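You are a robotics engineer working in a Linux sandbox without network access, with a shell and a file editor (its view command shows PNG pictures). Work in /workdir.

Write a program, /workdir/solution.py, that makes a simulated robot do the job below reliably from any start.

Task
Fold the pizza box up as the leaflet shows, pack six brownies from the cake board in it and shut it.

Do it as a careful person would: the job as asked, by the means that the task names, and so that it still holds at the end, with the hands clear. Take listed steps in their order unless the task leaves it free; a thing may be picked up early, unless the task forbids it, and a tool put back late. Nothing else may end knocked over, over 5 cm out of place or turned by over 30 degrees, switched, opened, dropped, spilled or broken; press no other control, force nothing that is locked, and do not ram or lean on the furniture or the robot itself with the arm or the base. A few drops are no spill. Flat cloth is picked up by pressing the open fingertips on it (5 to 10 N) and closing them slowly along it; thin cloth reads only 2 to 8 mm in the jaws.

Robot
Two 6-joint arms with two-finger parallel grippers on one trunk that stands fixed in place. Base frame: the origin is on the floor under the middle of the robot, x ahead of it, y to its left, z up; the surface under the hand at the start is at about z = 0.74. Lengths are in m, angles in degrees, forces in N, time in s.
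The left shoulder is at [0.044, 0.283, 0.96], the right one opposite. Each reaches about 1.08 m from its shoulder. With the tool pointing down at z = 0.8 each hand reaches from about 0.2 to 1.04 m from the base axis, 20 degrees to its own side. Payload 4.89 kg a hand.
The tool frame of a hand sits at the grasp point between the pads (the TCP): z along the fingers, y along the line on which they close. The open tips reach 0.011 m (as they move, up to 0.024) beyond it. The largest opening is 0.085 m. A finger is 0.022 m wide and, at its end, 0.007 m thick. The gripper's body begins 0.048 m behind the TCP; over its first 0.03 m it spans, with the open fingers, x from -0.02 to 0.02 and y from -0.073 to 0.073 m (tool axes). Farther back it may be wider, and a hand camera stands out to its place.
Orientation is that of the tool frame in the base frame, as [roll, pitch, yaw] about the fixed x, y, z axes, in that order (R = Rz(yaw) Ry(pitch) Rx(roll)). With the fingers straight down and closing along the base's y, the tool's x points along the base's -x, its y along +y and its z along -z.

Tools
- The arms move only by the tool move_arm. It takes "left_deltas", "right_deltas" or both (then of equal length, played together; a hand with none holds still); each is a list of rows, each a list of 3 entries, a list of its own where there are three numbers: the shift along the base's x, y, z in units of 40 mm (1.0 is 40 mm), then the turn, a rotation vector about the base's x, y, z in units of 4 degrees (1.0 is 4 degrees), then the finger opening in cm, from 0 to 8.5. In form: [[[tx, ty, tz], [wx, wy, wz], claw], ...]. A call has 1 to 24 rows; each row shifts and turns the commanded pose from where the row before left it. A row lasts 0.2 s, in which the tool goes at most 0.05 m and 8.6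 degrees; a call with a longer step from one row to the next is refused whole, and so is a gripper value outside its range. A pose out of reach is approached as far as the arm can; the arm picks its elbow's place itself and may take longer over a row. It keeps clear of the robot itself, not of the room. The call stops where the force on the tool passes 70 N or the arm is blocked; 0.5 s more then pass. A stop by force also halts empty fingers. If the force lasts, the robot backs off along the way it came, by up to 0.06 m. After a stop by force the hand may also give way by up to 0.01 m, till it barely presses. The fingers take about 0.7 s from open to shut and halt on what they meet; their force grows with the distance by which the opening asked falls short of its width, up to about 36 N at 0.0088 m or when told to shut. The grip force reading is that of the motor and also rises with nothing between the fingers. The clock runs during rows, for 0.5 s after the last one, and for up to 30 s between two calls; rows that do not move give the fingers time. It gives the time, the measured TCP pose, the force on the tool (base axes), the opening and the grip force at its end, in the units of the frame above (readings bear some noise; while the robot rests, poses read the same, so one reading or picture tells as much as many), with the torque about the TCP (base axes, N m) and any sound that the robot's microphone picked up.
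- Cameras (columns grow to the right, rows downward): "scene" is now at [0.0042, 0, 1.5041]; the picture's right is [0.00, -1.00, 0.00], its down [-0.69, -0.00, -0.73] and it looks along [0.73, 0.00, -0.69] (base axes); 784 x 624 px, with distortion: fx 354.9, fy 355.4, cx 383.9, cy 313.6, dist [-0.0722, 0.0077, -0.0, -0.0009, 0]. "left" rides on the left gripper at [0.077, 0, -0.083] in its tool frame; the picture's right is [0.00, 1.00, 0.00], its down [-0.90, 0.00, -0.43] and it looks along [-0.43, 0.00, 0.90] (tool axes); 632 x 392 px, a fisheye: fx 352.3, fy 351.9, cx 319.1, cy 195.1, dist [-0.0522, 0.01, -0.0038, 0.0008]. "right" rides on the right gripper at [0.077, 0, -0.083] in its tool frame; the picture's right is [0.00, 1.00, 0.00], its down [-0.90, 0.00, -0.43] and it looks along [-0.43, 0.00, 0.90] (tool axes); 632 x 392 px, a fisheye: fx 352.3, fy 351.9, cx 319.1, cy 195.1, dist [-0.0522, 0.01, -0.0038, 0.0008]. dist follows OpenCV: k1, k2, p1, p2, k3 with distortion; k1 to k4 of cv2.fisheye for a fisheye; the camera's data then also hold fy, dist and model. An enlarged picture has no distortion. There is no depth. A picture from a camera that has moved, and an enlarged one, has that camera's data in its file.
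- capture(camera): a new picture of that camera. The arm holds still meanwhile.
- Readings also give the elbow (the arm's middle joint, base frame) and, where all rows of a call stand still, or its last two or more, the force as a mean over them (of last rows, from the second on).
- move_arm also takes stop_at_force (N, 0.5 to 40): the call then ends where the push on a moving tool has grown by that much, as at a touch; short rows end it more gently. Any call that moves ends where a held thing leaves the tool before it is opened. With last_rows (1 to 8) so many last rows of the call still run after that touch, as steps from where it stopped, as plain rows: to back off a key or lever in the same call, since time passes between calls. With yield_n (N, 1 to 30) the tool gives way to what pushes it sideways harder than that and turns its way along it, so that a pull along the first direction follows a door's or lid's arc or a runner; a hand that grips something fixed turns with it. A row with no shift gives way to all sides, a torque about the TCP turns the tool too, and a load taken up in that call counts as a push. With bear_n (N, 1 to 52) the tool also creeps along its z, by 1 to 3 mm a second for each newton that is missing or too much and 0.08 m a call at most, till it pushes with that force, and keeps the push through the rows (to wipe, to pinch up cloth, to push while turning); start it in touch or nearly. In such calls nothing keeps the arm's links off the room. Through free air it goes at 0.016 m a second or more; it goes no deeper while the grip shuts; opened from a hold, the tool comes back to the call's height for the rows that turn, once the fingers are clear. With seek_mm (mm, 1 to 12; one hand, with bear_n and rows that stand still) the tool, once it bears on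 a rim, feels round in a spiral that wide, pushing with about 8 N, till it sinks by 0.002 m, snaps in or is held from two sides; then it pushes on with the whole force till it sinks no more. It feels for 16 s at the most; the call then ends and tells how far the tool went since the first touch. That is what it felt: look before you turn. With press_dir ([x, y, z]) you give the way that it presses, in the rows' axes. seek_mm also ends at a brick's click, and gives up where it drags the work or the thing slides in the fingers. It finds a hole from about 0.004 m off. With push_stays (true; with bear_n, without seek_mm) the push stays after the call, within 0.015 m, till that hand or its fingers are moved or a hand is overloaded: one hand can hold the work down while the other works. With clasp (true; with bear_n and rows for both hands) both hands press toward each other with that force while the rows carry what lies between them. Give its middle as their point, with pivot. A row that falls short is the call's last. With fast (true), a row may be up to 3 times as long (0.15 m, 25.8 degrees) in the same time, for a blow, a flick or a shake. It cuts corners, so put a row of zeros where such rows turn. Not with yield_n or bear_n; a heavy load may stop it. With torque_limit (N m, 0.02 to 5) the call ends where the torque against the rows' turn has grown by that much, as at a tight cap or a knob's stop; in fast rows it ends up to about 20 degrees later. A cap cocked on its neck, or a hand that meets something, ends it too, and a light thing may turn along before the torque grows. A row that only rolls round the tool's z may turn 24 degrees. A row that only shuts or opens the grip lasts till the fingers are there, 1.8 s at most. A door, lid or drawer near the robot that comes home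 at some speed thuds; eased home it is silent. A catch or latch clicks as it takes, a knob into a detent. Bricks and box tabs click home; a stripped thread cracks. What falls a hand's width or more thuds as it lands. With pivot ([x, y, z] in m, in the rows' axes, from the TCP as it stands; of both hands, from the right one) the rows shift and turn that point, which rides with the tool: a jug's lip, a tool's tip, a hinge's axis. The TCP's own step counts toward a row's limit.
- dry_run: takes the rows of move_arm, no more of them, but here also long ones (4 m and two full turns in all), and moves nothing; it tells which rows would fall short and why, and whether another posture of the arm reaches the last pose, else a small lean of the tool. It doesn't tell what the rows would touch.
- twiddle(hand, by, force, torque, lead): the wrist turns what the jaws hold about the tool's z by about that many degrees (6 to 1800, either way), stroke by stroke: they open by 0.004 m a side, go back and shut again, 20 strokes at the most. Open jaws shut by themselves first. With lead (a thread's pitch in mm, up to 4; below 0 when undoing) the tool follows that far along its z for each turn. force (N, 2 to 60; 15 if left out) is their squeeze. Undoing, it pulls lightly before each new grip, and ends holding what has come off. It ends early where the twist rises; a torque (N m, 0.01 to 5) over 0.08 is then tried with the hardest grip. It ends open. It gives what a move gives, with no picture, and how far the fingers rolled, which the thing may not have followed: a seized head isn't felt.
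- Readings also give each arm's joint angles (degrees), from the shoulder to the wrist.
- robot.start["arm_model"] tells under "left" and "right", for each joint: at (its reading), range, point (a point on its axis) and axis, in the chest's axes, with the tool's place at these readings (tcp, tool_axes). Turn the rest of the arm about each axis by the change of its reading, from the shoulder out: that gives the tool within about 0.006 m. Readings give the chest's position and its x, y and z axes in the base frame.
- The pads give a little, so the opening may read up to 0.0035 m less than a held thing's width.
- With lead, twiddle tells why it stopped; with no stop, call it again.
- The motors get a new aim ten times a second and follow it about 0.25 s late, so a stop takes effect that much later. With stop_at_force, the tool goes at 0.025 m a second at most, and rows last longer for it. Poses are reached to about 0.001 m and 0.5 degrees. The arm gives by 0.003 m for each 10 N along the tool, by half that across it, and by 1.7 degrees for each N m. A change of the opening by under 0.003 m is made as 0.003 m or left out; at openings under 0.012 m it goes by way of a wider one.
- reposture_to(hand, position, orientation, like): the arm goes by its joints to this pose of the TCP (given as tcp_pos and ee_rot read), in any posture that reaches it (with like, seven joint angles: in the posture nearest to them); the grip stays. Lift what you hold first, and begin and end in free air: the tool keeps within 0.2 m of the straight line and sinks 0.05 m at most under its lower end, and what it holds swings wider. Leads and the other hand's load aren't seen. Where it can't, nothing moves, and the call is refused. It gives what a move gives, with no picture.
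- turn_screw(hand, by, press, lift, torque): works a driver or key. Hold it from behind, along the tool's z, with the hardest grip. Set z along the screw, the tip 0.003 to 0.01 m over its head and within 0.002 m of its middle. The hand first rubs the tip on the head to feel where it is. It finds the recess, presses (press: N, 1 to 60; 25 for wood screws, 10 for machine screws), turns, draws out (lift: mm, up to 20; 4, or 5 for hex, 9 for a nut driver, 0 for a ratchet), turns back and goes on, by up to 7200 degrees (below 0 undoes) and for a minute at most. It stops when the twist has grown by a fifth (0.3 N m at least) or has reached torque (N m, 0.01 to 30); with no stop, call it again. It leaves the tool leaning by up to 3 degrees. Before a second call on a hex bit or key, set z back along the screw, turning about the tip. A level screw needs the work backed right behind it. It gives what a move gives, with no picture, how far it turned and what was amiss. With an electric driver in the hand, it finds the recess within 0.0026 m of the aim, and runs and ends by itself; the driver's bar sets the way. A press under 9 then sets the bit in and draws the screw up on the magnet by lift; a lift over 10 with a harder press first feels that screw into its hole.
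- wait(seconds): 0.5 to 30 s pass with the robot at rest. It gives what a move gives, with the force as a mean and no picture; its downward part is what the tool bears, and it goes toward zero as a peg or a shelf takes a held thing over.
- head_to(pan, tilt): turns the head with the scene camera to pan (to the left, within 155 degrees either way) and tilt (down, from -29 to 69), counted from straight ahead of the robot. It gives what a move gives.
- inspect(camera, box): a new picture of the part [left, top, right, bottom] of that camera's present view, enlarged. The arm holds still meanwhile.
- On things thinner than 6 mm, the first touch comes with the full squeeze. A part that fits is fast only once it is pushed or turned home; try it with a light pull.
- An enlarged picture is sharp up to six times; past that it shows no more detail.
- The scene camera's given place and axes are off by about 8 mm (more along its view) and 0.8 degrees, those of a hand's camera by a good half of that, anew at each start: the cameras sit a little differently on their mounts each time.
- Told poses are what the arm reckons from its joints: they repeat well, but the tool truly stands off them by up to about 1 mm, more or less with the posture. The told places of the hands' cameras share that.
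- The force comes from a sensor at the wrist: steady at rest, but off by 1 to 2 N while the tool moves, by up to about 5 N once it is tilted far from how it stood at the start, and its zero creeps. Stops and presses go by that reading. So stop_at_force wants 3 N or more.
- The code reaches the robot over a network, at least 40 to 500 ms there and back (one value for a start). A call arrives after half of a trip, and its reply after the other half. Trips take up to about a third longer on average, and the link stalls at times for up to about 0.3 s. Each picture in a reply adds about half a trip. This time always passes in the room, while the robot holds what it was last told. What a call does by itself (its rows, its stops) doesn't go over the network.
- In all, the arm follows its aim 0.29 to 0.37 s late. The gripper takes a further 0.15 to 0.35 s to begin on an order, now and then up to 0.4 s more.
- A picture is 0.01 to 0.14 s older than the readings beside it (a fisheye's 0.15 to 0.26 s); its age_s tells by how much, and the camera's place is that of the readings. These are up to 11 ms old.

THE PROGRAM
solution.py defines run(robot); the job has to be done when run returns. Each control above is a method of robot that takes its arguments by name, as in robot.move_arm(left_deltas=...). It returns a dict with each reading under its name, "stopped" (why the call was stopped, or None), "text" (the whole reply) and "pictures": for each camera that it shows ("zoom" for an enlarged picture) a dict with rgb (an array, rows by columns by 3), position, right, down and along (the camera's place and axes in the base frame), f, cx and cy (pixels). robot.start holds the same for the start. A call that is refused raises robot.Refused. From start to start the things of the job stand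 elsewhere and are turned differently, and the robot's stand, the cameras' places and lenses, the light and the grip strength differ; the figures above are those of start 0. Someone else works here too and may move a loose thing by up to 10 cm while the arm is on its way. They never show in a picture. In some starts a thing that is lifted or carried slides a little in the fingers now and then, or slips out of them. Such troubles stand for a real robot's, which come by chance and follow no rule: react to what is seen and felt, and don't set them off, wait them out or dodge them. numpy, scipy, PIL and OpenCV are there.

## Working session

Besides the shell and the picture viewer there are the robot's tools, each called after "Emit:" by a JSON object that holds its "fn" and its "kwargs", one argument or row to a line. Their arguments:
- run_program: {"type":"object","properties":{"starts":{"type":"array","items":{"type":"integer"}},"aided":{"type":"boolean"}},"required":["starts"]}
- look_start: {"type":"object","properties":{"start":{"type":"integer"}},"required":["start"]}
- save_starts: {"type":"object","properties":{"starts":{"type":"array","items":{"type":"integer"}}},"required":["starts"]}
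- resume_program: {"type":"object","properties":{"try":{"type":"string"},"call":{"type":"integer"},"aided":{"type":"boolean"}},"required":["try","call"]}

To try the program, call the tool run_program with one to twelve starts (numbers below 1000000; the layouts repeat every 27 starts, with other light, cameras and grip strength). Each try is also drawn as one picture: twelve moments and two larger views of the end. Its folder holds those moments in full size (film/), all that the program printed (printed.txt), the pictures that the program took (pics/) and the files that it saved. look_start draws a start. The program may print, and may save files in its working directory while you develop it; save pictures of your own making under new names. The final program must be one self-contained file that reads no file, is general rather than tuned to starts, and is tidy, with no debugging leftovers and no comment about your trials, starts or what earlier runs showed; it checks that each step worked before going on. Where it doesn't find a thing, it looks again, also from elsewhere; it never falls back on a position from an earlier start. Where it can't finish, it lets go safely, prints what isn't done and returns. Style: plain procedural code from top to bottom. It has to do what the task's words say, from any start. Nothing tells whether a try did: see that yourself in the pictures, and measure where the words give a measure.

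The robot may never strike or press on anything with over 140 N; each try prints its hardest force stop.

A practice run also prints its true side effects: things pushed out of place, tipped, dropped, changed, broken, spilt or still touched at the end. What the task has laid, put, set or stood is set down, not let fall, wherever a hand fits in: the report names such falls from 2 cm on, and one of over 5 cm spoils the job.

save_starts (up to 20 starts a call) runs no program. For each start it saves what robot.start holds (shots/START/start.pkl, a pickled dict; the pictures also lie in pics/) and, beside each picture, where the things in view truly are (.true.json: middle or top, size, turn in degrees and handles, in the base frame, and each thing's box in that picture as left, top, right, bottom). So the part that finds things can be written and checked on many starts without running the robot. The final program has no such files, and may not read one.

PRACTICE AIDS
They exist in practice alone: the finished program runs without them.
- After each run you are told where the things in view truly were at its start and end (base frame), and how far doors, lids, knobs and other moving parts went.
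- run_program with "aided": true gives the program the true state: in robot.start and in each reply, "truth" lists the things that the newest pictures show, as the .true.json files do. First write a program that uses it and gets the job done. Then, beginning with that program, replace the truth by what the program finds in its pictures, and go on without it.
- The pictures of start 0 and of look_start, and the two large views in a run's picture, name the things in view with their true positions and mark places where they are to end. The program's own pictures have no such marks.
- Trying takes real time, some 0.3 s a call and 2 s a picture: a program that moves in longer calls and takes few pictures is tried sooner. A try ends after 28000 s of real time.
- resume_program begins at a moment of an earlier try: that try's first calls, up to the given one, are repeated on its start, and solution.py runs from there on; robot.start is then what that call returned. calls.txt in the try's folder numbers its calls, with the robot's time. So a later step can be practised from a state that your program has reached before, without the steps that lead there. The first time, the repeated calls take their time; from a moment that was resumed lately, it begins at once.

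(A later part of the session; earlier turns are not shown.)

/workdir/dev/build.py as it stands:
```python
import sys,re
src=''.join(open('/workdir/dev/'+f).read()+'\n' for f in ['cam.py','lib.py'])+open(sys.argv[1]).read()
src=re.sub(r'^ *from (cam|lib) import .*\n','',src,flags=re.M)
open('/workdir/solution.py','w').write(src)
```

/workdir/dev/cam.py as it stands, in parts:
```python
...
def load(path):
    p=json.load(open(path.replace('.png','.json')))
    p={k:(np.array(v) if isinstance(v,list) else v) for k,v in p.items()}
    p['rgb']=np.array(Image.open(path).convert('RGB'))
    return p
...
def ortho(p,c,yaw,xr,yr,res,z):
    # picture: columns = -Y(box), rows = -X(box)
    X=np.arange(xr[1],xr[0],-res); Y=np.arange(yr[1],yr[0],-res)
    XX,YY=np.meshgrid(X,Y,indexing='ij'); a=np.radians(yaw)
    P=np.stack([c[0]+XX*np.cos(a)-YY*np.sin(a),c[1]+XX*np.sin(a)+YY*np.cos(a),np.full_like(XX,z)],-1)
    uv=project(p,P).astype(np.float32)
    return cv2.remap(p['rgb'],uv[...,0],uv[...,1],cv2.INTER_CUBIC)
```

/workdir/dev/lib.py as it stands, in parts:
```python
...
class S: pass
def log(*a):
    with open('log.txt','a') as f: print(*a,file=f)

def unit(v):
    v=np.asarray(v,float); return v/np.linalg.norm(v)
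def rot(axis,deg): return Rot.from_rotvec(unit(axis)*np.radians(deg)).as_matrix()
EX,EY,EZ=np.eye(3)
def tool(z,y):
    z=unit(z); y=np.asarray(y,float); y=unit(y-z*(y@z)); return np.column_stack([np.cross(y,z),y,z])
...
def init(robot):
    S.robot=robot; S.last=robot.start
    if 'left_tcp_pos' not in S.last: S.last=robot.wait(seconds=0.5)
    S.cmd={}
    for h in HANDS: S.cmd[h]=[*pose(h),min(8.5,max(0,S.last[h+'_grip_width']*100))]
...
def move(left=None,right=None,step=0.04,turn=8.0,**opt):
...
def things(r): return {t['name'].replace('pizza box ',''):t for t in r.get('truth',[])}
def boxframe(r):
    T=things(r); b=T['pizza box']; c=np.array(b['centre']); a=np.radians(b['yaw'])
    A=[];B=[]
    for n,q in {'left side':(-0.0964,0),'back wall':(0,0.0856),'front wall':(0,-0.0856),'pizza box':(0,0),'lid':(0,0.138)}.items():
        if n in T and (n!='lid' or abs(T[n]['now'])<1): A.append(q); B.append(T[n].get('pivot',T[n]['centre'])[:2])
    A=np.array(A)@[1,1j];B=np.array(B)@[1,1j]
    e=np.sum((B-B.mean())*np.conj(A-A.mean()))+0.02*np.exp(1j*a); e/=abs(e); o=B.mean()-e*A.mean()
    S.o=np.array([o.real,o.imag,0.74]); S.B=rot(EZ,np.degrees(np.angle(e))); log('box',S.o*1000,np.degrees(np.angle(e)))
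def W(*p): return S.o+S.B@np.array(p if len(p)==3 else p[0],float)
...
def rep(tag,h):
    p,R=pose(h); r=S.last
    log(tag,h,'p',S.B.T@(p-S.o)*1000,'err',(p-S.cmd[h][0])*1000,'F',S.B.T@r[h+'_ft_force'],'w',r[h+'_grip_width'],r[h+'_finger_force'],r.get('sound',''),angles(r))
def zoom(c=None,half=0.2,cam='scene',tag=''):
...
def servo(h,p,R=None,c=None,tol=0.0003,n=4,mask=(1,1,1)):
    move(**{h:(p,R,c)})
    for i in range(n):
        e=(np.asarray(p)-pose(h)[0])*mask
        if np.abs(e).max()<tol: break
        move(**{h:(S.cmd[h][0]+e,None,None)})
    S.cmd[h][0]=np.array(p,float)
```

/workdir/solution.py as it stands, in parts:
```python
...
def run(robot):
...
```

```bash
cd /workdir; ./s
```

```text
/workdir/runs/008_start0 1
box [789.1 132.7 740. ] -18.18875609752143
  stopped: stopped in row 8 (left hand): the force on the tool changed by as much
hold left p [20.7 49.1 24.3] err [0. 0. 0.] F [-9.  -2.4 29.8] w 0.0 28.4  {'box': ([-0.0, 0.0, 1.0], -18.0, 0)}
down right p [-162.9    0.3   23.6] err [ 0.2  0.3 -0.2] F [0.1 1.6 1.1] w 0.0 29.1  {'box': ([1.0, 1.0, 1.0], -18.0, 0)}
in right p [-160.2   -0.    24. ] err [-0.7  0.2  0.2] F [-0.9  1.2  1. ] w 0.0 28.9  {'box': ([1.0, 1.0, 1.0], -18.0, 0)}
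in right p [-159.4   -0.5   23.9] err [-1.  -0.2  0.1] F [-2.8  0.8  1.2] w 0.0 25.9  {'box': ([1.0, 1.0, 1.0], -18.0, 0)}
in right p [-159.2   -0.3   23.9] err [-1.7  0.2  0.1] F [-4.4 -0.9  1. ] w 0.0 26.1  {'box': ([1.0, 1.0, 1.0], -18.0, 0)}
in right p [-159.    -0.2   23.9] err [-2.5  0.6  0.1] F [-6.7 -2.3  1.8] w 0.0 26.2  {'box': ([1.0, 1.0, 1.0], -18.0, 0)}
arc1 right p [-158.7   -0.5   23.9] err [-2.3  0.2 -0.8] F [-6.3  0.7 -0.4] w 0.0 26.0  {'box': ([1.0, 1.0, 1.0], -18.0, 0)}
arc2 right p [-158.5   -0.3   24.8] err [-2.   0.3 -0.8] F [-3.9 -0.4 -1.1] w 0.0 26.0  {'ls': 1.0, 'box': ([1.0, 1.0, 1.0], -18.0, 0)}
arc3 right p [-158.6   -0.3   25.8] err [-2.1  0.3 -0.8] F [-3.3  2.2 -1.7] w 0.0 26.0  {'ls': 2.2, 'box': ([2.0, 1.0, 1.0], -18.0, 0)}
arc4 right p [-158.2   -0.3   26.8] err [-1.9  0.3 -0.7] F [-3.6  0.2 -2.2] w 0.0 25.6  {'ls': 3.1, 'box': ([2.0, 1.0, 1.0], -18.0, 0)}
arc6 right p [-158.1   -0.2   28.1] err [-1.8  0.4 -1.2] F [-3.9  1.8 -1.9] w 0.0 25.5  {'ls': 4.3, 'box': ([2.0, 1.0, 1.0], -18.0, 0)}
arc10 right p [-156.1   -0.1   32.3] err [-0.4  0.1 -0.6] F [-0.6  1.3 -0.2] w 0.0 29.5  {'ls': 0.8, 'box': ([2.0, 1.0, 1.0], -18.0, 0)}
off right p [-205.8   -0.5   32.8] err [-0.2 -0.4 -0.1] F [0.1 1.3 0.7] w 0.0 29.1  {'ls': 0.8, 'box': ([2.0, 1.0, 1.0], -18.0, 0)}
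down right p [-162.9  -30.4   23.8] err [-0.  -0.4  0. ] F [0.7 0.8 0.9] w 0.0 28.9  {'ls': 0.8, 'box': ([2.0, 1.0, 1.0], -18.0, 0)}
in right p [-160.6  -30.6   23.8] err [-1.3 -0.2  0. ] F [-1.5  0.9  1.2] w 0.0 28.8  {'ls': 0.8, 'box': ([2.0, 1.0, 1.0], -18.0, 0)}
in right p [-159.3  -30.3   23.9] err [-0.8 -0.   0.1] F [-1.2  0.8  1.2] w 0.0 28.8  {'ls': 0.8, 'box': ([2.0, 1.0, 1.0], -18.0, 0)}
in right p [-158.1  -30.3   23.7] err [-0.7 -0.1 -0.1] F [-2.3  0.3  1.4] w 0.0 25.5  {'ls': 0.7, 'box': ([2.0, 1.0, 1.0], -18.0, 0)}
in right p [-158.   -30.3   23.8] err [-1.5  0.2  0. ] F [-5.2 -1.1  1.5] w 0.0 25.8  {'ls': 0.8, 'box': ([2.0, 1.0, 1.0], -18.0, 0)}
in right p [-158.   -30.3   23.8] err [-2.5  0.5  0. ] F [-5.2 -0.8  1.7] w 0.0 26.3  {'ls': 0.8, 'box': ([2.0, 1.0, 1.0], -18.0, 0)}
in right p [-157.8  -30.2   23.8] err [-3.2  0.8  0. ] F [-8.2  0.5  1.6] w 0.0 25.8  {'ls': 0.7, 'box': ([2.0, 1.0, 1.0], -18.0, 0)}
arc1 right p [-157.7  -30.3   23.8] err [-3.1  0.7 -0.9] F [-7.7  0.4  1.5] w 0.0 26.8  {'ls': 0.7, 'box': ([2.0, 1.0, 1.0], -18.0, 0)}
arc2 right p [-157.4  -29.9   23.9] err [-2.7  1.  -1.7] F [-7.3  0.8 -0.2] w 0.0 25.8  {'ls': 0.8, 'box': ([3.0, 1.0, 1.0], -18.0, 0)}
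arc3 right p [-157.1  -30.    24.3] err [-2.6  0.9 -2.3] F [-7.1 -1.6 -1. ] w 0.0 25.8  {'ls': 1.5, 'box': ([3.0, 1.0, 1.0], -18.0, 0)}
arc4 right p [-156.8  -30.2   25.3] err [-2.3  0.6 -2.2] F [-7.8  0.3 -1. ] w 0.0 25.3  {'ls': 2.3, 'box': ([3.0, 1.0, 1.0], -18.0, 0)}
arc6 right p [-156.6  -29.6   27.5] err [-2.2  1.1 -1.8] F [-6.8 -1.7 -0.9] w 0.0 25.7  {'ls': 4.5, 'box': ([3.0, 1.0, 1.0], -18.0, 0)}
arc10 right p [-156.1  -29.9   31.1] err [-2.3  0.8 -1.8] F [-6.4  1.4 -1.8] w 0.0 25.8  {'ls': 8.4, 'box': ([3.0, 1.0, 1.0], -18.0, 0)}
arc20 right p [-154.2  -30.2   39.2] err [-2.8  0.7 -2.6] F [-7.3  1.  -2.1] w 0.0 25.9  {'ls': 17.7, 'box': ([3.0, 1.0, 1.0], -18.0, 0)}
arc30 right p [-150.7  -30.    48. ] err [-3.1  1.  -2.1] F [-6.9  0.3 -1.1] w 0.0 26.4  {'ls': 28.1, 'box': ([3.0, 1.0, 1.0], -18.0, 0)}
arc40 right p [-145.3  -30.    56.3] err [-3.   1.  -1.3] F [-7.2 -0.2  0.5] w 0.0 25.6  {'ls': 38.7, 'box': ([4.0, 1.0, 1.0], -18.0, 0)}
arc50 right p [-138.9  -29.9   63.4] err [-3.   1.1 -0.7] F [-6.7 -0.4  2.5] w 0.0 26.2  {'ls': 49.3, 'box': ([4.0, 1.0, 1.0], -18.0, 0)}
arc60 right p [-129.7  -29.9   69.7] err [-1.4  0.6  0.3] F [-6.   0.6  2.7] w 0.0 26.0  {'ls': 61.7, 'box': ([4.0, 1.0, 1.0], -18.0, 0)}
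off right p [-178.   -30.1   68.4] err [ 0.1 -0.2 -1. ] F [-0.2  1.1 -0.4] w 0.0 28.9  {'ls': 28.1, 'box': ([4.0, 1.0, 1.0], -18.0, 0)}
ZOOM  {'left side': 28.1} [[0.793, 0.133, 0.741], -18.0, 0]
```

```bash
cd /workdir
python3 - <<'E'
import sys,json; sys.path.insert(0,'dev')
from cam import *
M=np.zeros((4*230,7*224,3),np.uint8)
for s in range(27):
    p=load(f'shots/{s}/pics/000_scene.png')
    o=ortho(p,[0,0],0,[0.5,1.19],[-0.3,0.82],0.002,0.74)
    o=np.ascontiguousarray(o)
    for x in (0.6,0.7,0.8,0.9,1.0,1.1): cv2.line(o,(0,int((1.19-x)/0.002)),(600,int((1.19-x)/0.002)),(255,0,0) if x in(0.6,1.0) else (0,0,255),1)
    for y in (0,0.2,0.4,0.6): cv2.line(o,(int((0.82-y)/0.002),0),(int((0.82-y)/0.002),400),(255,0,0) if y==0 else (0,0,255),1)
    cv2.putText(o,str(s),(5,30),0,1,(0,255,0),2)
    if s==0: M=np.zeros((7*242,4*392,3),np.uint8)
    M[(s//4)*242:(s//4+1)*242,(s%4)*392:(s%4+1)*392]=cv2.resize(o,(392,242),interpolation=cv2.INTER_AREA)
Image.fromarray(M).save('o.jpg',quality=90)
E
```

```text
(no output)
```

View /workdir/o.jpg

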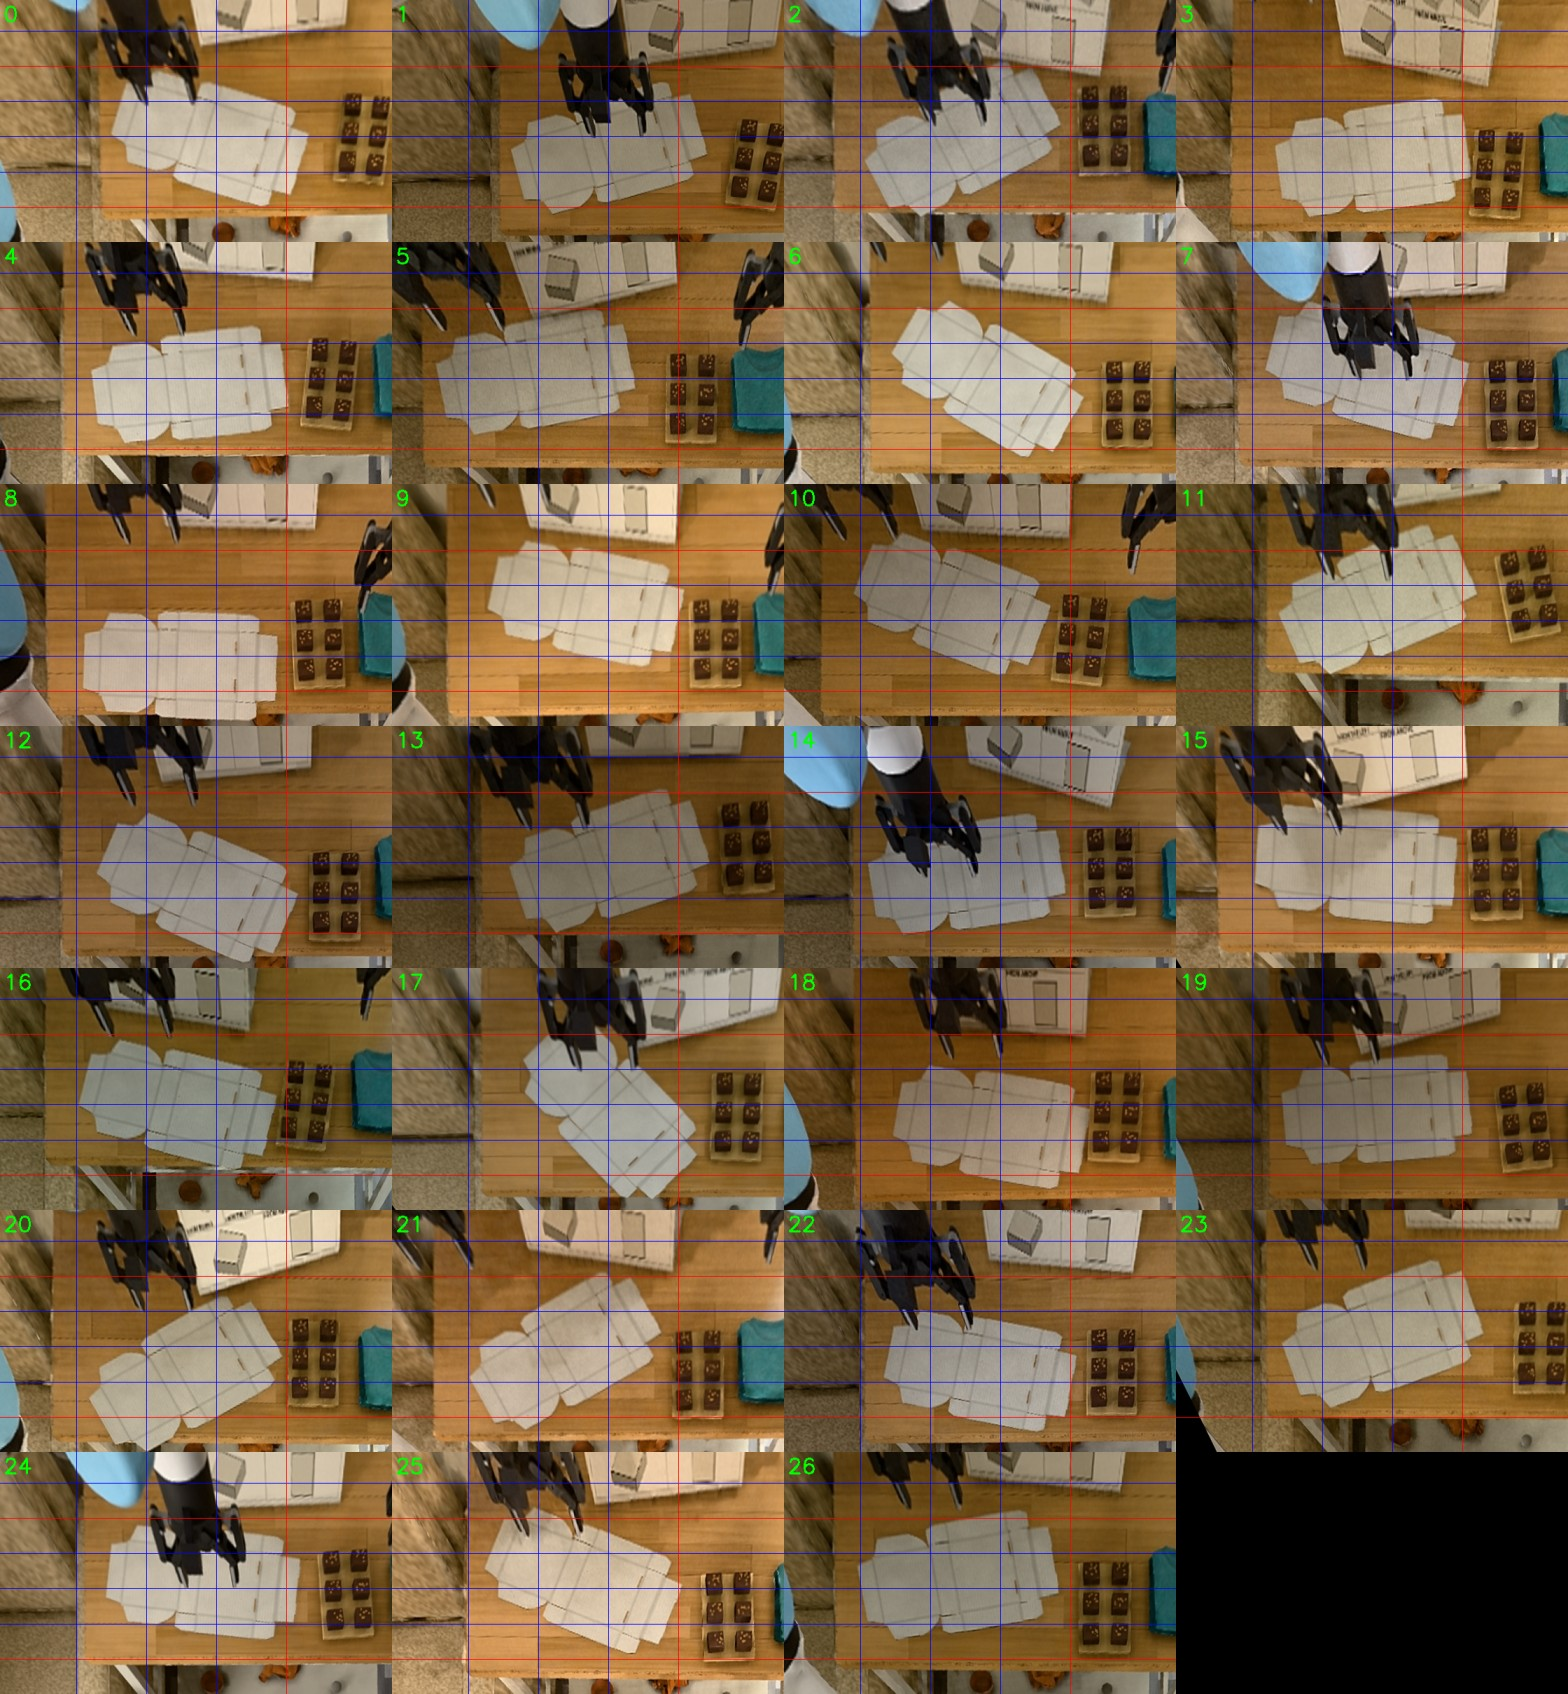

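```bash
cd /workdir; cat >> dev/lib.py <<'E'
def truth_frame():
    boxframe(S.last if 'pizza box' in things(S.last) else zoom())
def touch(h,depth=0.02,d=(0,0,-1),f=4,step=0.002):
    return move(**{h:(S.cmd[h][0]+unit(d)*depth,None,None)},step=step,stop_at_force=f)
def hold(h,f=30):
    touch(h); move(**{h:[(None,None,None)]*6},bear_n=f,push_stays=True,press_dir=[0,0,-1])
def up(h,dz,c=None): move(**{h:(S.cmd[h][0]+[0,0,dz],None,c)})
def lean(direction,deg):
    "rotation (box frame) that leans the top of a downward tool toward a direction"
    return rot(np.cross(EZ,[*direction,0]),deg)
DOWN=tool(-EZ,EY)
E
cat > dev/e2.py <<'E'
def drag(goal,yaw):
    q=np.array([0,0.04,0])
    R=S.B@DOWN
    move(left=(W(q)+[0,0,0.1],R,8.5)); move(left=(W(q)+[0,0,0.025],R,8.5))
    touch('left'); rep('touch','left')
    B1=rot(EZ,yaw); p1=np.array([*goal,0])+B1@q; p1[2]=S.cmd['left'][0][2]
    move(left=[(None,None,None)]*3,bear_n=8); rep('bear','left')
    p1[2]=S.cmd['left'][0][2]
    move(left=(p1,B1@DOWN,None),step=0.008,turn=3,bear_n=8); rep('drag','left')
    up('left',0.1,0); truth_frame()
def side(s,over):
    B=S.B; r0=0.0526
    RW=B@lean((0,1),15)@DOWN; RH=B@lean((-0.3*s-0.3,-1),35)@DOWN
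    Y=0.04
    move(left=(W(s*0.165,Y,0.12),RW,0),right=(W(-0.02*s,-0.08,0.12),RH,0))
    move(left=(W(s*0.165,Y,0.035),RW,0),right=(W(-0.02*s,-0.05,0.035),RH,0))
    hold('right'); rep('hold','right')
    z=0.024*np.cos(np.radians(15))+0.007*np.sin(np.radians(15))-0.0002
    servo('left',W(s*0.165,Y,0.03)); servo('left',W(s*0.164,Y,z)); rep('down','left')
    d=0.0035
    move(left=(W(s*(0.160-d),Y,z),None,0),step=0.001); rep('in','left')
    def at(a,d,dz=0): a=np.radians(a); return (W(s*(0.0964+0.011+(r0-d)*np.cos(a)-(0.001)),Y,z+0.001+(r0-d)*np.sin(a)+dz),None,0)
    move(left=[at(a,d-0.001) for a in np.arange(2,21,1.5)]); rep('20','left')
    move(left=[at(a,d-0.001) for a in np.arange(23,61,3)]); rep('60','left')
    h=0.036
    def ov(a): return (W(s*(0.0964+0.011+0.0008+h/np.tan(np.radians(a))),Y,z+h),None,0)
    for a in over:
        move(left=ov(a),step=0.003); rep('over%d'%a,'left')
        move(left=ov(50),step=0.006); rep('back','left')
    move(left=(S.cmd['left'][0]+[0,0,0.1],None,0),right=(S.cmd['right'][0]+[0,0,0.1],None,0)); rep('free','left')
def run(robot):
    init(robot); boxframe(robot.start)
    drag((0.76,0.17),0)
    zoom()
    side(-1,[90,105,120,130])
    zoom(); truth_frame()
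    side(1,[130])
    zoom(); robot.wait(seconds=20); zoom()
E
python3 dev/build.py dev/e2.py
```

```text
(no output)
```

Emit:
{"fn": "run_program", "kwargs": {
  "starts": [6],
  "aided": true
}}

```text
start 6: the program ran to its end; ended at 133 s after 53 calls; force stops 0; side effects: none; picture: runs/009_start6/film.png
truly, at the start (base frame, m): pizza box middle [0.77, 0.167, 0.741], turned -30.0 degrees; brownie middle [0.804, -0.132, 0.76], turned -87.0 degrees; pizza box inside top [0.77, 0.168, 0.742], turned -30.0 degrees; brownie middle [0.644, -0.132, 0.76], turned -86.0 degrees; brownie middle [0.724, -0.21, 0.76], turned -91.0 degrees; brownie middle [0.804, -0.21, 0.76], turned -90.0 degrees; brownie middle [0.724, -0.132, 0.76], turned -90.0 degrees; brownie middle [0.644, -0.21, 0.76], turned -92.0 degrees; folded teal t-shirt middle [0.735, -0.399, 0.771], turned -89.0 degrees; folded teal t-shirt middle [0.745, -0.395, 0.75], turned -91.0 degrees; pizza box left side middle [0.663, 0.228, 0.741], turned to 0.0 degrees (shut 90.0, open 0.0); pizza box left back ear middle [0.719, 0.324, 0.741], turned to 0.0 degrees (shut 90.0, open 0.0); pizza box left front ear middle [0.608, 0.13, 0.741], turned to -0.0 degrees (shut 90.0, open 0.0); pizza box back wall middle [0.825, 0.264, 0.741], turned to -0.0 degrees (shut 90.0, open 0.0); cake board middle [0.724, -0.171, 0.745], turned -90.0 degrees; pizza box front wall middle [0.714, 0.07, 0.741], turned to -0.0 degrees (shut 90.0, open 0.0)
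truly, at the end (base frame, m): pizza box middle [0.767, 0.171, 0.741], turned -29.0 degrees; brownie middle [0.804, -0.132, 0.76], turned -87.0 degrees; pizza box inside top [0.767, 0.172, 0.743], turned -29.0 degrees; brownie middle [0.644, -0.132, 0.76], turned -86.0 degrees; brownie middle [0.724, -0.21, 0.76], turned -91.0 degrees; brownie middle [0.804, -0.21, 0.76], turned -90.0 degrees; brownie middle [0.724, -0.132, 0.76], turned -90.0 degrees; brownie middle [0.644, -0.21, 0.76], turned -92.0 degrees; pizza box front wall middle [0.712, 0.073, 0.741], turned to 0.0 degrees (shut 90.0, open 0.0); pizza box wall top middle [0.698, 0.048, 0.741], turned to 0.0 degrees (shut 90.0, open 0.0); pizza box left side middle [0.659, 0.231, 0.741], turned to 0.4 degrees (shut 90.0, open 0.0); pizza box left front ear middle [0.605, 0.133, 0.741], turned to 0.0 degrees (shut 90.0, open 0.0); pizza box inner wall middle [0.684, 0.023, 0.741], turned to 0.0 degrees (shut 90.0, open 0.0); pizza box right side middle [0.874, 0.112, 0.741], turned to 0.0 degrees (shut 90.0, open 0.0); pizza box right back ear middle [0.928, 0.209, 0.741], turned to 0.0 degrees (shut 90.0, open 0.0); pizza box right front ear middle [0.819, 0.014, 0.741], turned to 0.0 degrees (shut 90.0, open 0.0)
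truly, parts that move: pizza box left side turns from 90 (shut) to 0 (open) degrees: 0 at the start, 0 to 0.4 on the way, 0.4 at the end; pizza box left back ear turns from 90 (shut) to 0 (open) degrees: 0 at the start, 0 to 0 on the way, 0 at the end; pizza box left front ear turns from 90 (shut) to 0 (open) degrees: -0 at the start, -0 to -0 on the way, 0 at the end; pizza box back wall turns from 90 (shut) to 0 (open) degrees: -0 at the start, -0 to -0 on the way, 0 at the end; pizza box front wall turns from 90 (shut) to 0 (open) degrees: -0 at the start, -0 to -0 on the way, 0 at the end; pizza box right side turns from 90 (shut) to 0 (open) degrees: 0 at the start, 0 to 0.3 on the way, 0 at the end; pizza box right back ear turns from 90 (shut) to 0 (open) degrees: 0 at the start, 0 to 0 on the way, 0 at the end; pizza box wall top turns from 90 (shut) to 0 (open) degrees: -0 at the start, -0 to -0 on the way, 0 at the end
```

```bash
cd /workdir; ./s
```

```text
/workdir/runs/009_start6 4
box [769.6 166.7 740. ] -29.89794270586132
  stopped: stopped in row 9 (left hand): the force on the tool changed by as much
touch left p [ 0.2 39.1 13.4] err [0. 0. 0.] F [-0.2 -0.2  1.2] w 0.0853 0.1  {'box': ([0.0, 0.0, 1.0], -30.0, 0)}
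bear left p [ 0.2 39.1 13.2] err [0. 0. 0.] F [-2.5 -1.2  8. ] w 0.0856 0.2  {'box': ([0.0, 0.0, 1.0], -30.0, 0)}
drag left p [-28.2  33.8  13.4] err [0. 0. 0.] F [2.3 0.3 7.1] w 0.0856 0.5  {'box': ([-6.0, -2.0, 1.0], -29.0, 0)}
box [763.6 167.9 740. ] -28.90387505782066
ZOOM  {} [[0.764, 0.168, 0.741], -29.0, 0]
  stopped: stopped in row 8 (right hand): the force on the tool changed by as muc
hold right p [ 19.4 -49.9  23.3] err [0. 0. 0.] F [-3.3 -5.1 30.4] w 0.0 16.2  {'box': ([0.0, 0.0, 1.0], -29.0, 0)}
down left p [-164.2   40.2   24.7] err [-0.1  0.3 -0.1] F [0.3 0.4 0.2] w 0.0 16.2  {'box': ([0.0, 0.0, 1.0], -29.0, 0)}
in left p [-159.1   40.1   24.9] err [-2.2  1.3  0.1] F [-8.2  1.5  0.5] w 0.0 9.9  {'box': ([0.0, 0.0, 1.0], -29.0, 0)}
20 left p [-153.5   40.1   43.3] err [0.  0.1 0.4] F [ 0.   0.  -0.2] w 0.0 16.3  {'ls': 0.4, 'box': ([0.0, 0.0, 1.0], -29.0, 0)}
60 left p [-132.2   40.3   68.5] err [ 0.1  0.2 -0.2] F [-0.3 -0.1 -0.5] w 0.0 16.0  {'ls': 0.4, 'box': ([0.0, 0.0, 1.0], -29.0, 0)}
over90 left p [-108.6   39.5   60.9] err [-0.6 -0.3  0.1] F [-0.3  0.5 -0.1] w 0.0 16.3  {'ls': 0.4, 'box': ([0.0, 0.0, 1.0], -29.0, 0)}
back left p [-138.2   39.8   61. ] err [ 0.1 -0.3  0.2] F [ 0.8  0.4 -0.5] w 0.0 15.9  {'ls': 0.4, 'box': ([0.0, 0.0, 1.0], -29.0, 0)}
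over105 left p [-98.4  39.3  61. ] err [-0.3 -0.7  0.2] F [-0.1  0.  -0.5] w 0.0 16.5  {'ls': 0.4, 'box': ([0.0, 0.0, 1.0], -29.0, 0)}
back left p [-138.3   39.5   60. ] err [-0.2 -0.5 -0.8] F [ 0.8  0.1 -0.1] w 0.0 16.2  {'ls': 0.4, 'box': ([0.0, 0.0, 1.0], -29.0, 0)}
over120 left p [-88.5  39.9  60.5] err [-1.   0.5 -0.3] F [ 0.1 -0.  -0.6] w 0.0 15.9  {'ls': 0.4, 'box': ([0.0, 0.0, 1.0], -29.0, 0)}
back left p [-139.5   39.7   60.5] err [-1.1  0.2 -0.3] F [ 0.8  0.4 -0.3] w 0.0 16.4  {'ls': 0.4, 'box': ([0.0, 0.0, 1.0], -29.0, 0)}
over130 left p [-78.9  39.3  60.8] err [-1.2 -0.2  0. ] F [-0.1  0.3 -0.5] w 0.0 16.5  {'ls': 0.4, 'box': ([0.0, 0.0, 1.0], -29.0, 0)}
back left p [-139.6   39.7   60.2] err [-1.2  0.3 -0.6] F [ 0.5 -0.2 -0.2] w 0.0 16.2  {'ls': 0.4, 'box': ([0.0, 0.0, 1.0], -29.0, 0)}
free left p [-139.6   40.2  159.7] err [-1.   0.7 -1.1] F [ 0.8 -0.   0. ] w 0.0 16.0  {'ls': 0.4, 'box': ([0.0, 0.0, 1.0], -29.0, 0)}
ZOOM  {} [[0.764, 0.168, 0.741], -29.0, 0]
box [763.9 167.7 740. ] -29.03550542495365
  stopped: stopped in row 3 (right hand): the force on the tool changed by as muc
hold right p [-19.9 -50.3  25.5] err [0. 0. 0.] F [-1.5 -8.2 29.3] w 0.0 16.4  {'ls': 0.4, 'box': ([1.0, 4.0, 1.0], -29.0, 0)}
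down left p [164.   39.8  24.7] err [-0.  -0.2 -0.1] F [-0.  -0.1  0.8] w 0.0 15.8  {'ls': 0.4, 'box': ([1.0, 4.0, 1.0], -29.0, 0)}
in left p [159.8  40.3  25.1] err [ 3.  -1.3  0.3] F [10.4  1.2 -0.1] w 0.0 9.6  {'rs': 0.3, 'ls': 0.4, 'box': ([1.0, 4.0, 1.0], -29.0, 0)}
20 left p [154.3  40.4  42.4] err [ 0.9 -0.1 -0.5] F [ 0.5 -0.2 -0.4] w 0.0 15.9  {'ls': 0.4, 'box': ([1.0, 5.0, 1.0], -29.0, 0)}
60 left p [132.6  40.1  67.8] err [ 0.5 -0.1 -0.9] F [ 0.9  0.  -0.1] w 0.0 16.0  {'ls': 0.4, 'box': ([1.0, 5.0, 1.0], -29.0, 0)}
over130 left p [78.1 40.7 61. ] err [0.5 0.5 0.2] F [ 0.8  0.1 -0.6] w 0.0 15.9  {'ls': 0.4, 'box': ([1.0, 5.0, 1.0], -29.0, 0)}
back left p [138.   39.7  60. ] err [-0.5 -0.1 -0.8] F [ 0.1 -0.  -0.2] w 0.0 16.2  {'ls': 0.4, 'box': ([1.0, 5.0, 1.0], -29.0, 0)}
free left p [138.6  40.  159.6] err [ 0.1 -0.1 -1.2] F [ 0.4  0.1 -0.6] w 0.0 16.9  {'ls': 0.4, 'box': ([1.0, 4.0, 1.0], -29.0, 0)}
ZOOM  {} [[0.767, 0.171, 0.741], -29.0, 0]
ZOOM  {} [[0.767, 0.171, 0.741], -29.0, 0]
```

```bash
cd /workdir; cat > dev/e3.py <<'E'
def lift(tag,R,half,z,Y,d,slow):
    r0=0.0526; s=-1; truth_frame()
    X0=0.149+half
    move(left=(W(s*(X0+0.005),Y,0.04),R,0))
    servo('left',W(s*(X0+0.004),Y,z+0.005)); servo('left',W(s*(X0+0.004),Y,z)); rep(tag+' down','left')
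    move(left=(W(s*(X0-d),Y,z),None,0),step=0.001); rep('in','left')
    def at(a): a=np.radians(a); return (W(s*(X0-d-r0*(1-np.cos(a))),Y,z+r0*np.sin(a)),None,0)
    for a0,a1 in ((0,2),(2,4),(4,7),(7,12)):
        move(left=[at(a) for a in np.linspace(a0,a1,slow+1)[1:]]); rep('a%d'%a1,'left')
    move(left=(W(s*(X0+0.01),Y,0.045),None,0)); 
    move(left=(W(s*(0.135),Y,0.045),None,0)); touch('left',0.03,f=8); up('left',0.02); rep('flat','left')
def run(robot):
    init(robot); boxframe(robot.start)
    B=S.B
    move(left=(W(0,0.04,0.1),B@DOWN,0)); move(left=(W(0,0.04,0.035),B@DOWN,0)); touch('left'); rep('touch','left')
    for f in (4,15):
        move(left=[(None,None,None)]*3,bear_n=f); rep('bear','left')
        move(left=(S.cmd['left'][0]+B@[0,0.02,0],None,None),step=0.003,bear_n=f); rep('drag','left')
        move(left=(S.cmd['left'][0]+B@[0,-0.02,0],None,None),step=0.003,bear_n=f); rep('drag','left')
    up('left',0.1); truth_frame()
    RH=B@lean((0,-1),35)@DOWN
    move(left=(W(-0.165,0.06,0.12),B@DOWN,0),right=(W(0.04,-0.08,0.12),RH,0))
    move(right=(W(0.04,-0.05,0.035),RH,0)); hold('right')
    lift('vert slow',B@DOWN,0.011,0.0238,0.05,0.0035,6)
    lift('vert fast',B@DOWN,0.011,0.0238,0.05,0.0035,1)
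    lift('tilt slow',B@lean((0,1),15)@DOWN,0.011,0.0248,0.05,0.0035,6)
    lift('yface',B@rot(EZ,90)@DOWN,0.007,0.0238,0.05,0.0035,6)
    lift('undercut',B@lean((-1,0),3)@DOWN,0.011-0.0012,0.0243,0.05,0.0035,6)
E
python3 dev/build.py dev/e3.py
```

```text
(no output)
```

Emit:
{"fn": "run_program", "kwargs": {
  "starts": [6],
  "aided": true
}}

```text
start 6: the program ran to its end; ended at 173 s after 100 calls; force stops 0; side effects: bake box is still touched; picture: runs/010_start6/film.png
truly, at the start (base frame, m): pizza box middle [0.77, 0.167, 0.741], turned -30.0 degrees; brownie middle [0.804, -0.132, 0.76], turned -87.0 degrees; pizza box inside top [0.77, 0.168, 0.742], turned -30.0 degrees; brownie middle [0.644, -0.132, 0.76], turned -86.0 degrees; brownie middle [0.724, -0.21, 0.76], turned -91.0 degrees; brownie middle [0.804, -0.21, 0.76], turned -90.0 degrees; brownie middle [0.724, -0.132, 0.76], turned -90.0 degrees; brownie middle [0.644, -0.21, 0.76], turned -92.0 degrees; folded teal t-shirt middle [0.735, -0.399, 0.771], turned -89.0 degrees; folded teal t-shirt middle [0.745, -0.395, 0.75], turned -91.0 degrees; pizza box left side middle [0.663, 0.228, 0.741], turned to 0.0 degrees (shut 90.0, open 0.0); pizza box left back ear middle [0.719, 0.324, 0.741], turned to 0.0 degrees (shut 90.0, open 0.0); pizza box left front ear middle [0.608, 0.13, 0.741], turned to -0.0 degrees (shut 90.0, open 0.0); pizza box back wall middle [0.825, 0.264, 0.741], turned to -0.0 degrees (shut 90.0, open 0.0); cake board middle [0.724, -0.171, 0.745], turned -90.0 degrees; pizza box front wall middle [0.714, 0.07, 0.741], turned to -0.0 degrees (shut 90.0, open 0.0)
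truly, at the end (base frame, m): pizza box middle [0.776, 0.167, 0.741], turned -31.0 degrees; brownie middle [0.804, -0.132, 0.76], turned -87.0 degrees; pizza box inside top [0.777, 0.168, 0.742], turned -31.0 degrees; brownie middle [0.644, -0.132, 0.76], turned -86.0 degrees; brownie middle [0.724, -0.21, 0.76], turned -91.0 degrees; brownie middle [0.804, -0.21, 0.76], turned -90.0 degrees; brownie middle [0.724, -0.132, 0.76], turned -90.0 degrees; brownie middle [0.644, -0.21, 0.76], turned -92.0 degrees; pizza box left side middle [0.671, 0.23, 0.741], turned to -0.0 degrees (shut 90.0, open 0.0); pizza box front wall middle [0.719, 0.071, 0.741], turned to 0.0 degrees (shut 90.0, open 0.0); pizza box left back ear middle [0.728, 0.325, 0.741], turned to 0.0 degrees (shut 90.0, open 0.0); pizza box right side middle [0.881, 0.104, 0.741], turned to 0.0 degrees (shut 90.0, open 0.0); pizza box wall top middle [0.704, 0.046, 0.741], turned to -0.0 degrees (shut 90.0, open 0.0); pizza box right front ear middle [0.824, 0.008, 0.741], turned to -0.0 degrees (shut 90.0, open 0.0); pizza box inner wall middle [0.689, 0.021, 0.741], turned to -0.0 degrees (shut 90.0, open 0.0); pizza box back wall middle [0.833, 0.263, 0.741], turned to 0.0 degrees (shut 90.0, open 0.0)
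truly, parts that move: pizza box left side turns from 90 (shut) to 0 (open) degrees: 0 at the start, 0 to 9.8 on the way, -0 at the end; pizza box left back ear turns from 90 (shut) to 0 (open) degrees: 0 at the start, 0 to 0 on the way, 0 at the end; pizza box left front ear turns from 90 (shut) to 0 (open) degrees: -0 at the start, -0 to -0 on the way, 0 at the end; pizza box back wall turns from 90 (shut) to 0 (open) degrees: -0 at the start, -0 to -0 on the way, 0 at the end; pizza box front wall turns from 90 (shut) to 0 (open) degrees: -0 at the start, -0 to -0 on the way, 0 at the end; pizza box right side turns from 90 (shut) to 0 (open) degrees: 0 at the start, 0 to 0 on the way, 0 at the end; pizza box right back ear turns from 90 (shut) to 0 (open) degrees: 0 at the start, 0 to 0 on the way, 0 at the end; pizza box wall top turns from 90 (shut) to 0 (open) degrees: -0 at the start, -0 to -0 on the way, -0 at the end
```

```bash
cd /workdir; cat $(ls -d runs/* | tail -1)/log.txt | grep -v stopped
```

```text
box [769.6 166.7 740. ] -29.89794270586132
touch left p [ 0.3 39.3 26.5] err [0. 0. 0.] F [-0.6 -0.4  1.6] w 0.0 10.3  {'box': ([0.0, 0.0, 1.0], -30.0, 0)}
bear left p [ 0.3 39.3 26.4] err [0. 0. 0.] F [-1.5 -0.6  4.4] w 0.0 10.2  {'box': ([0.0, 0.0, 1.0], -30.0, 0)}
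drag left p [ 0.5 58.8 26.6] err [0. 0. 0.] F [-0.3 -2.   2.1] w 0.0 10.2  {'box': ([1.0, 15.0, 1.0], -30.0, 0)}
drag left p [ 0.7 40.4 26.5] err [0. 0. 0.] F [-0.5  1.5  5. ] w 0.0 10.5  {'box': ([2.0, 0.0, 1.0], -30.0, 0)}
bear left p [ 0.7 40.3 26.2] err [0. 0. 0.] F [-3.2  1.5 14.5] w 0.0 10.1  {'box': ([2.0, 0.0, 1.0], -30.0, 0)}
drag left p [ 1.1 57.4 26.3] err [0. 0. 0.] F [-2.  -6.6 14.2] w 0.0 9.8  {'box': ([2.0, 15.0, 1.0], -30.0, 0)}
drag left p [ 1.2 42.8 26.4] err [0. 0. 0.] F [-1.3  7.  14.9] w 0.0 10.4  {'box': ([3.0, 2.0, 1.0], -30.0, 0)}
box [772.4 167.1 740. ] -29.889099859213957
box [772.6 167.  740. ] -29.92794576682025
vert slow down left p [-163.9   50.    24.1] err [ 0.1 -0.   0.3] F [ 0.  -1.3  1.3] w 0.0 15.2  {'box': ([0.0, 0.0, 1.0], -30.0, 0)}
in left p [-159.2   50.3   24.4] err [-2.2  1.6  0.6] F [-9.6  1.   3.6] w 0.0 9.8  {'box': ([0.0, 0.0, 1.0], -30.0, 0)}
a2 left p [-158.8   50.5   24.4] err [-1.8  1.6 -1.2] F [-8.9  1.8  1. ] w 0.0 9.2  {'box': ([0.0, 0.0, 1.0], -30.0, 0)}
a4 left p [-158.8   50.7   25.7] err [-1.8  1.8 -1.8] F [-6.5  2.5 -0.5] w 0.0 9.8  {'ls': 1.7, 'box': ([0.0, 0.0, 1.0], -30.0, 0)}
a7 left p [-158.6   50.7   28.6] err [-1.8  1.8 -1.6] F [-6.9  2.3 -0.8] w 0.0 10.3  {'ls': 4.7, 'box': ([0.0, 0.0, 1.0], -30.0, 0)}
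a12 left p [-157.7   50.7   33.4] err [-1.6  1.8 -1.3] F [-6.2  2.1 -1.6] w 0.0 10.0  {'ls': 9.8, 'box': ([0.0, 0.0, 1.0], -30.0, 0)}
flat left p [-135.7   49.6   46.4] err [-0.6  0.   0. ] F [-0.2 -0.3 -0.5] w 0.0 15.1  {'box': ([0.0, 0.0, 1.0], -30.0, 0)}
box [773.4 167.  740. ] -29.944521028911588
vert fast down left p [-164.1   50.2   24. ] err [0.1 0.2 0.2] F [0.5 0.2 1.9] w 0.0 14.9  {'box': ([-0.0, -0.0, 1.0], -30.0, 0)}
in left p [-159.3   50.1   24.2] err [-2.3  1.5  0.4] F [-9.8  1.   3.8] w 0.0 10.1  {'box': ([1.0, 0.0, 1.0], -30.0, 0)}
a2 left p [-159.2   50.2   24.3] err [-2.3  1.5 -1.3] F [-8.6  2.2 -0.5] w 0.0 9.5  {'box': ([1.0, 0.0, 1.0], -30.0, 0)}
a4 left p [-159.    50.1   25.7] err [-2.2  1.4 -1.8] F [-8.3  1.9 -0.5] w 0.0 10.5  {'ls': 1.5, 'box': ([1.0, 0.0, 1.0], -30.0, 0)}
a7 left p [-158.8   50.1   29.1] err [-2.3  1.5 -1.1] F [-7.6  1.6 -1.3] w 0.0 10.1  {'ls': 5.3, 'box': ([1.0, 0.0, 1.0], -30.0, 0)}
a12 left p [-158.    50.4   33. ] err [-2.1  1.7 -1.7] F [-7.7  1.5 -1.5] w 0.0 10.7  {'ls': 9.5, 'box': ([1.0, 0.0, 1.0], -30.0, 0)}
flat left p [-135.2   49.7   45.9] err [-0.6  0.3 -0.8] F [ 0.2 -0.5 -0.1] w 0.0 15.4  {'box': ([1.0, 0.0, 1.0], -30.0, 0)}
box [774.1 166.9 740. ] -30.06329303604424
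tilt slow down left p [-163.7   50.1   24.8] err [ 0.3 -0.1  0. ] F [ 0.4  0.1 -0.2] w 0.0 15.7  {'box': ([-0.0, 0.0, 1.0], -30.0, 0)}
in left p [-159.2   49.8   24.9] err [-2.4  1.2  0.1] F [-8.6  1.5  0.7] w 0.0 10.3  {'box': ([-0.0, 0.0, 1.0], -30.0, 0)}
a2 left p [-158.7   49.6   25.7] err [-2.1  0.8 -0.9] F [-8.6  0.7 -0.1] w 0.0 9.7  {'ls': 0.7, 'box': ([1.0, 1.0, 1.0], -30.0, 0)}
a4 left p [-158.2   50.2   28.4] err [-1.5  1.1 -0.1] F [-5.4  0.4 -0.8] w 0.0 15.4  {'ls': 2.4, 'box': ([1.0, 1.0, 1.0], -30.0, 0)}
a7 left p [-157.8   50.    30.6] err [-1.4  0.9 -0.6] F [-5.2  0.8 -1.2] w 0.0 15.2  {'ls': 4.8, 'box': ([1.0, 1.0, 1.0], -30.0, 0)}
a12 left p [-155.4   50.1   36.8] err [-0.   0.2  1.1] F [ 0.3  0.2 -0.5] w 0.0 15.1  {'ls': 0.3, 'box': ([1.0, 1.0, 1.0], -31.0, 0)}
flat left p [-134.9   49.8   45.9] err [ 0.   0.  -0.9] F [ 0.7  0.3 -0.2] w 0.0 15.0  {'box': ([1.0, 1.0, 1.0], -31.0, 0)}
box [775. 167. 740.] -30.629961127909187
yface down left p [-159.9   50.    24.2] err [ 0.1 -0.   0.4] F [ 1.6 -2.3  5.2] w 0.0 15.5  {'box': ([-0.0, 0.0, 1.0], -30.0, 0)}
in left p [-154.4   50.3   24.3] err [-1.5  1.2  0.5] F [-6.3 -1.1  7.2] w 0.0 16.0  {'box': ([-0.0, 0.0, 1.0], -30.0, 0)}
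a2 left p [-154.3   50.4   24.3] err [-1.4  1.2 -1.3] F [-5.7 -0.5  2.8] w 0.0 15.6  {'box': ([-0.0, 0.0, 1.0], -31.0, 0)}
a4 left p [-154.    50.4   24.6] err [-1.1  1.2 -2.9] F [-5.   0.  -0.3] w 0.0 15.1  {'ls': 0.6, 'box': ([-0.0, 0.0, 1.0], -31.0, 0)}
a7 left p [-154.2   50.3   27.2] err [-1.7  1.3 -3. ] F [-4.3 -0.1 -1. ] w 0.0 15.7  {'ls': 3.2, 'box': ([-0.0, 0.0, 1.0], -31.0, 0)}
a12 left p [-153.7   50.4   31.7] err [-1.8  1.6 -3. ] F [-3.8  0.1 -1.5] w 0.0 16.0  {'ls': 8.2, 'box': ([-0.0, 0.0, 1.0], -31.0, 0)}
flat left p [-135.3   49.6   46.3] err [-0.2  0.  -0.2] F [-0.1 -0.2 -0.2] w 0.0 15.3  {'box': ([-0.0, 0.0, 1.0], -31.0, 0)}
box [775.2 166.9 740. ] -30.714325931342966
undercut down left p [-162.7   50.1   24.8] err [0.1 0.  0.5] F [0.  0.  6.2] w 0.0 15.2  {'box': ([-0.0, -0.0, 1.0], -31.0, 0)}
in left p [-160.3   50.5   24.7] err [-4.   3.   0.4] F [-14.5   0.2   9.1] w 0.0 10.3  {'box': ([-0.0, -0.0, 1.0], -31.0, 0)}
a2 left p [-159.9   51.    24.7] err [-3.5  3.2 -1.4] F [-11.9   1.9   3.8] w 0.0 10.5  {'box': ([1.0, 0.0, 1.0], -31.0, 0)}
a4 left p [-159.7   50.9   25. ] err [-3.5  3.1 -3. ] F [-10.7   2.4   0.4] w 0.0 9.8  {'ls': 0.3, 'box': ([1.0, 0.0, 1.0], -31.0, 0)}
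a7 left p [-159.3   51.    27.6] err [-3.3  3.2 -3.1] F [-9.7  2.2 -0.1] w 0.0 10.2  {'ls': 3.2, 'box': ([1.0, 0.0, 1.0], -31.0, 0)}
a12 left p [-158.7   51.3   31.4] err [-3.2  3.4 -3.8] F [-9.8  2.4 -0.6] w 0.0 9.8  {'ls': 7.7, 'box': ([1.0, 0.0, 1.0], -31.0, 0)}
flat left p [-135.6   49.6   46.3] err [-0.6  0.1 -0.9] F [-0.2 -0.  -0.2] w 0.0 15.1  {'box': ([1.0, 0.0, 1.0], -31.0, 0)}
```

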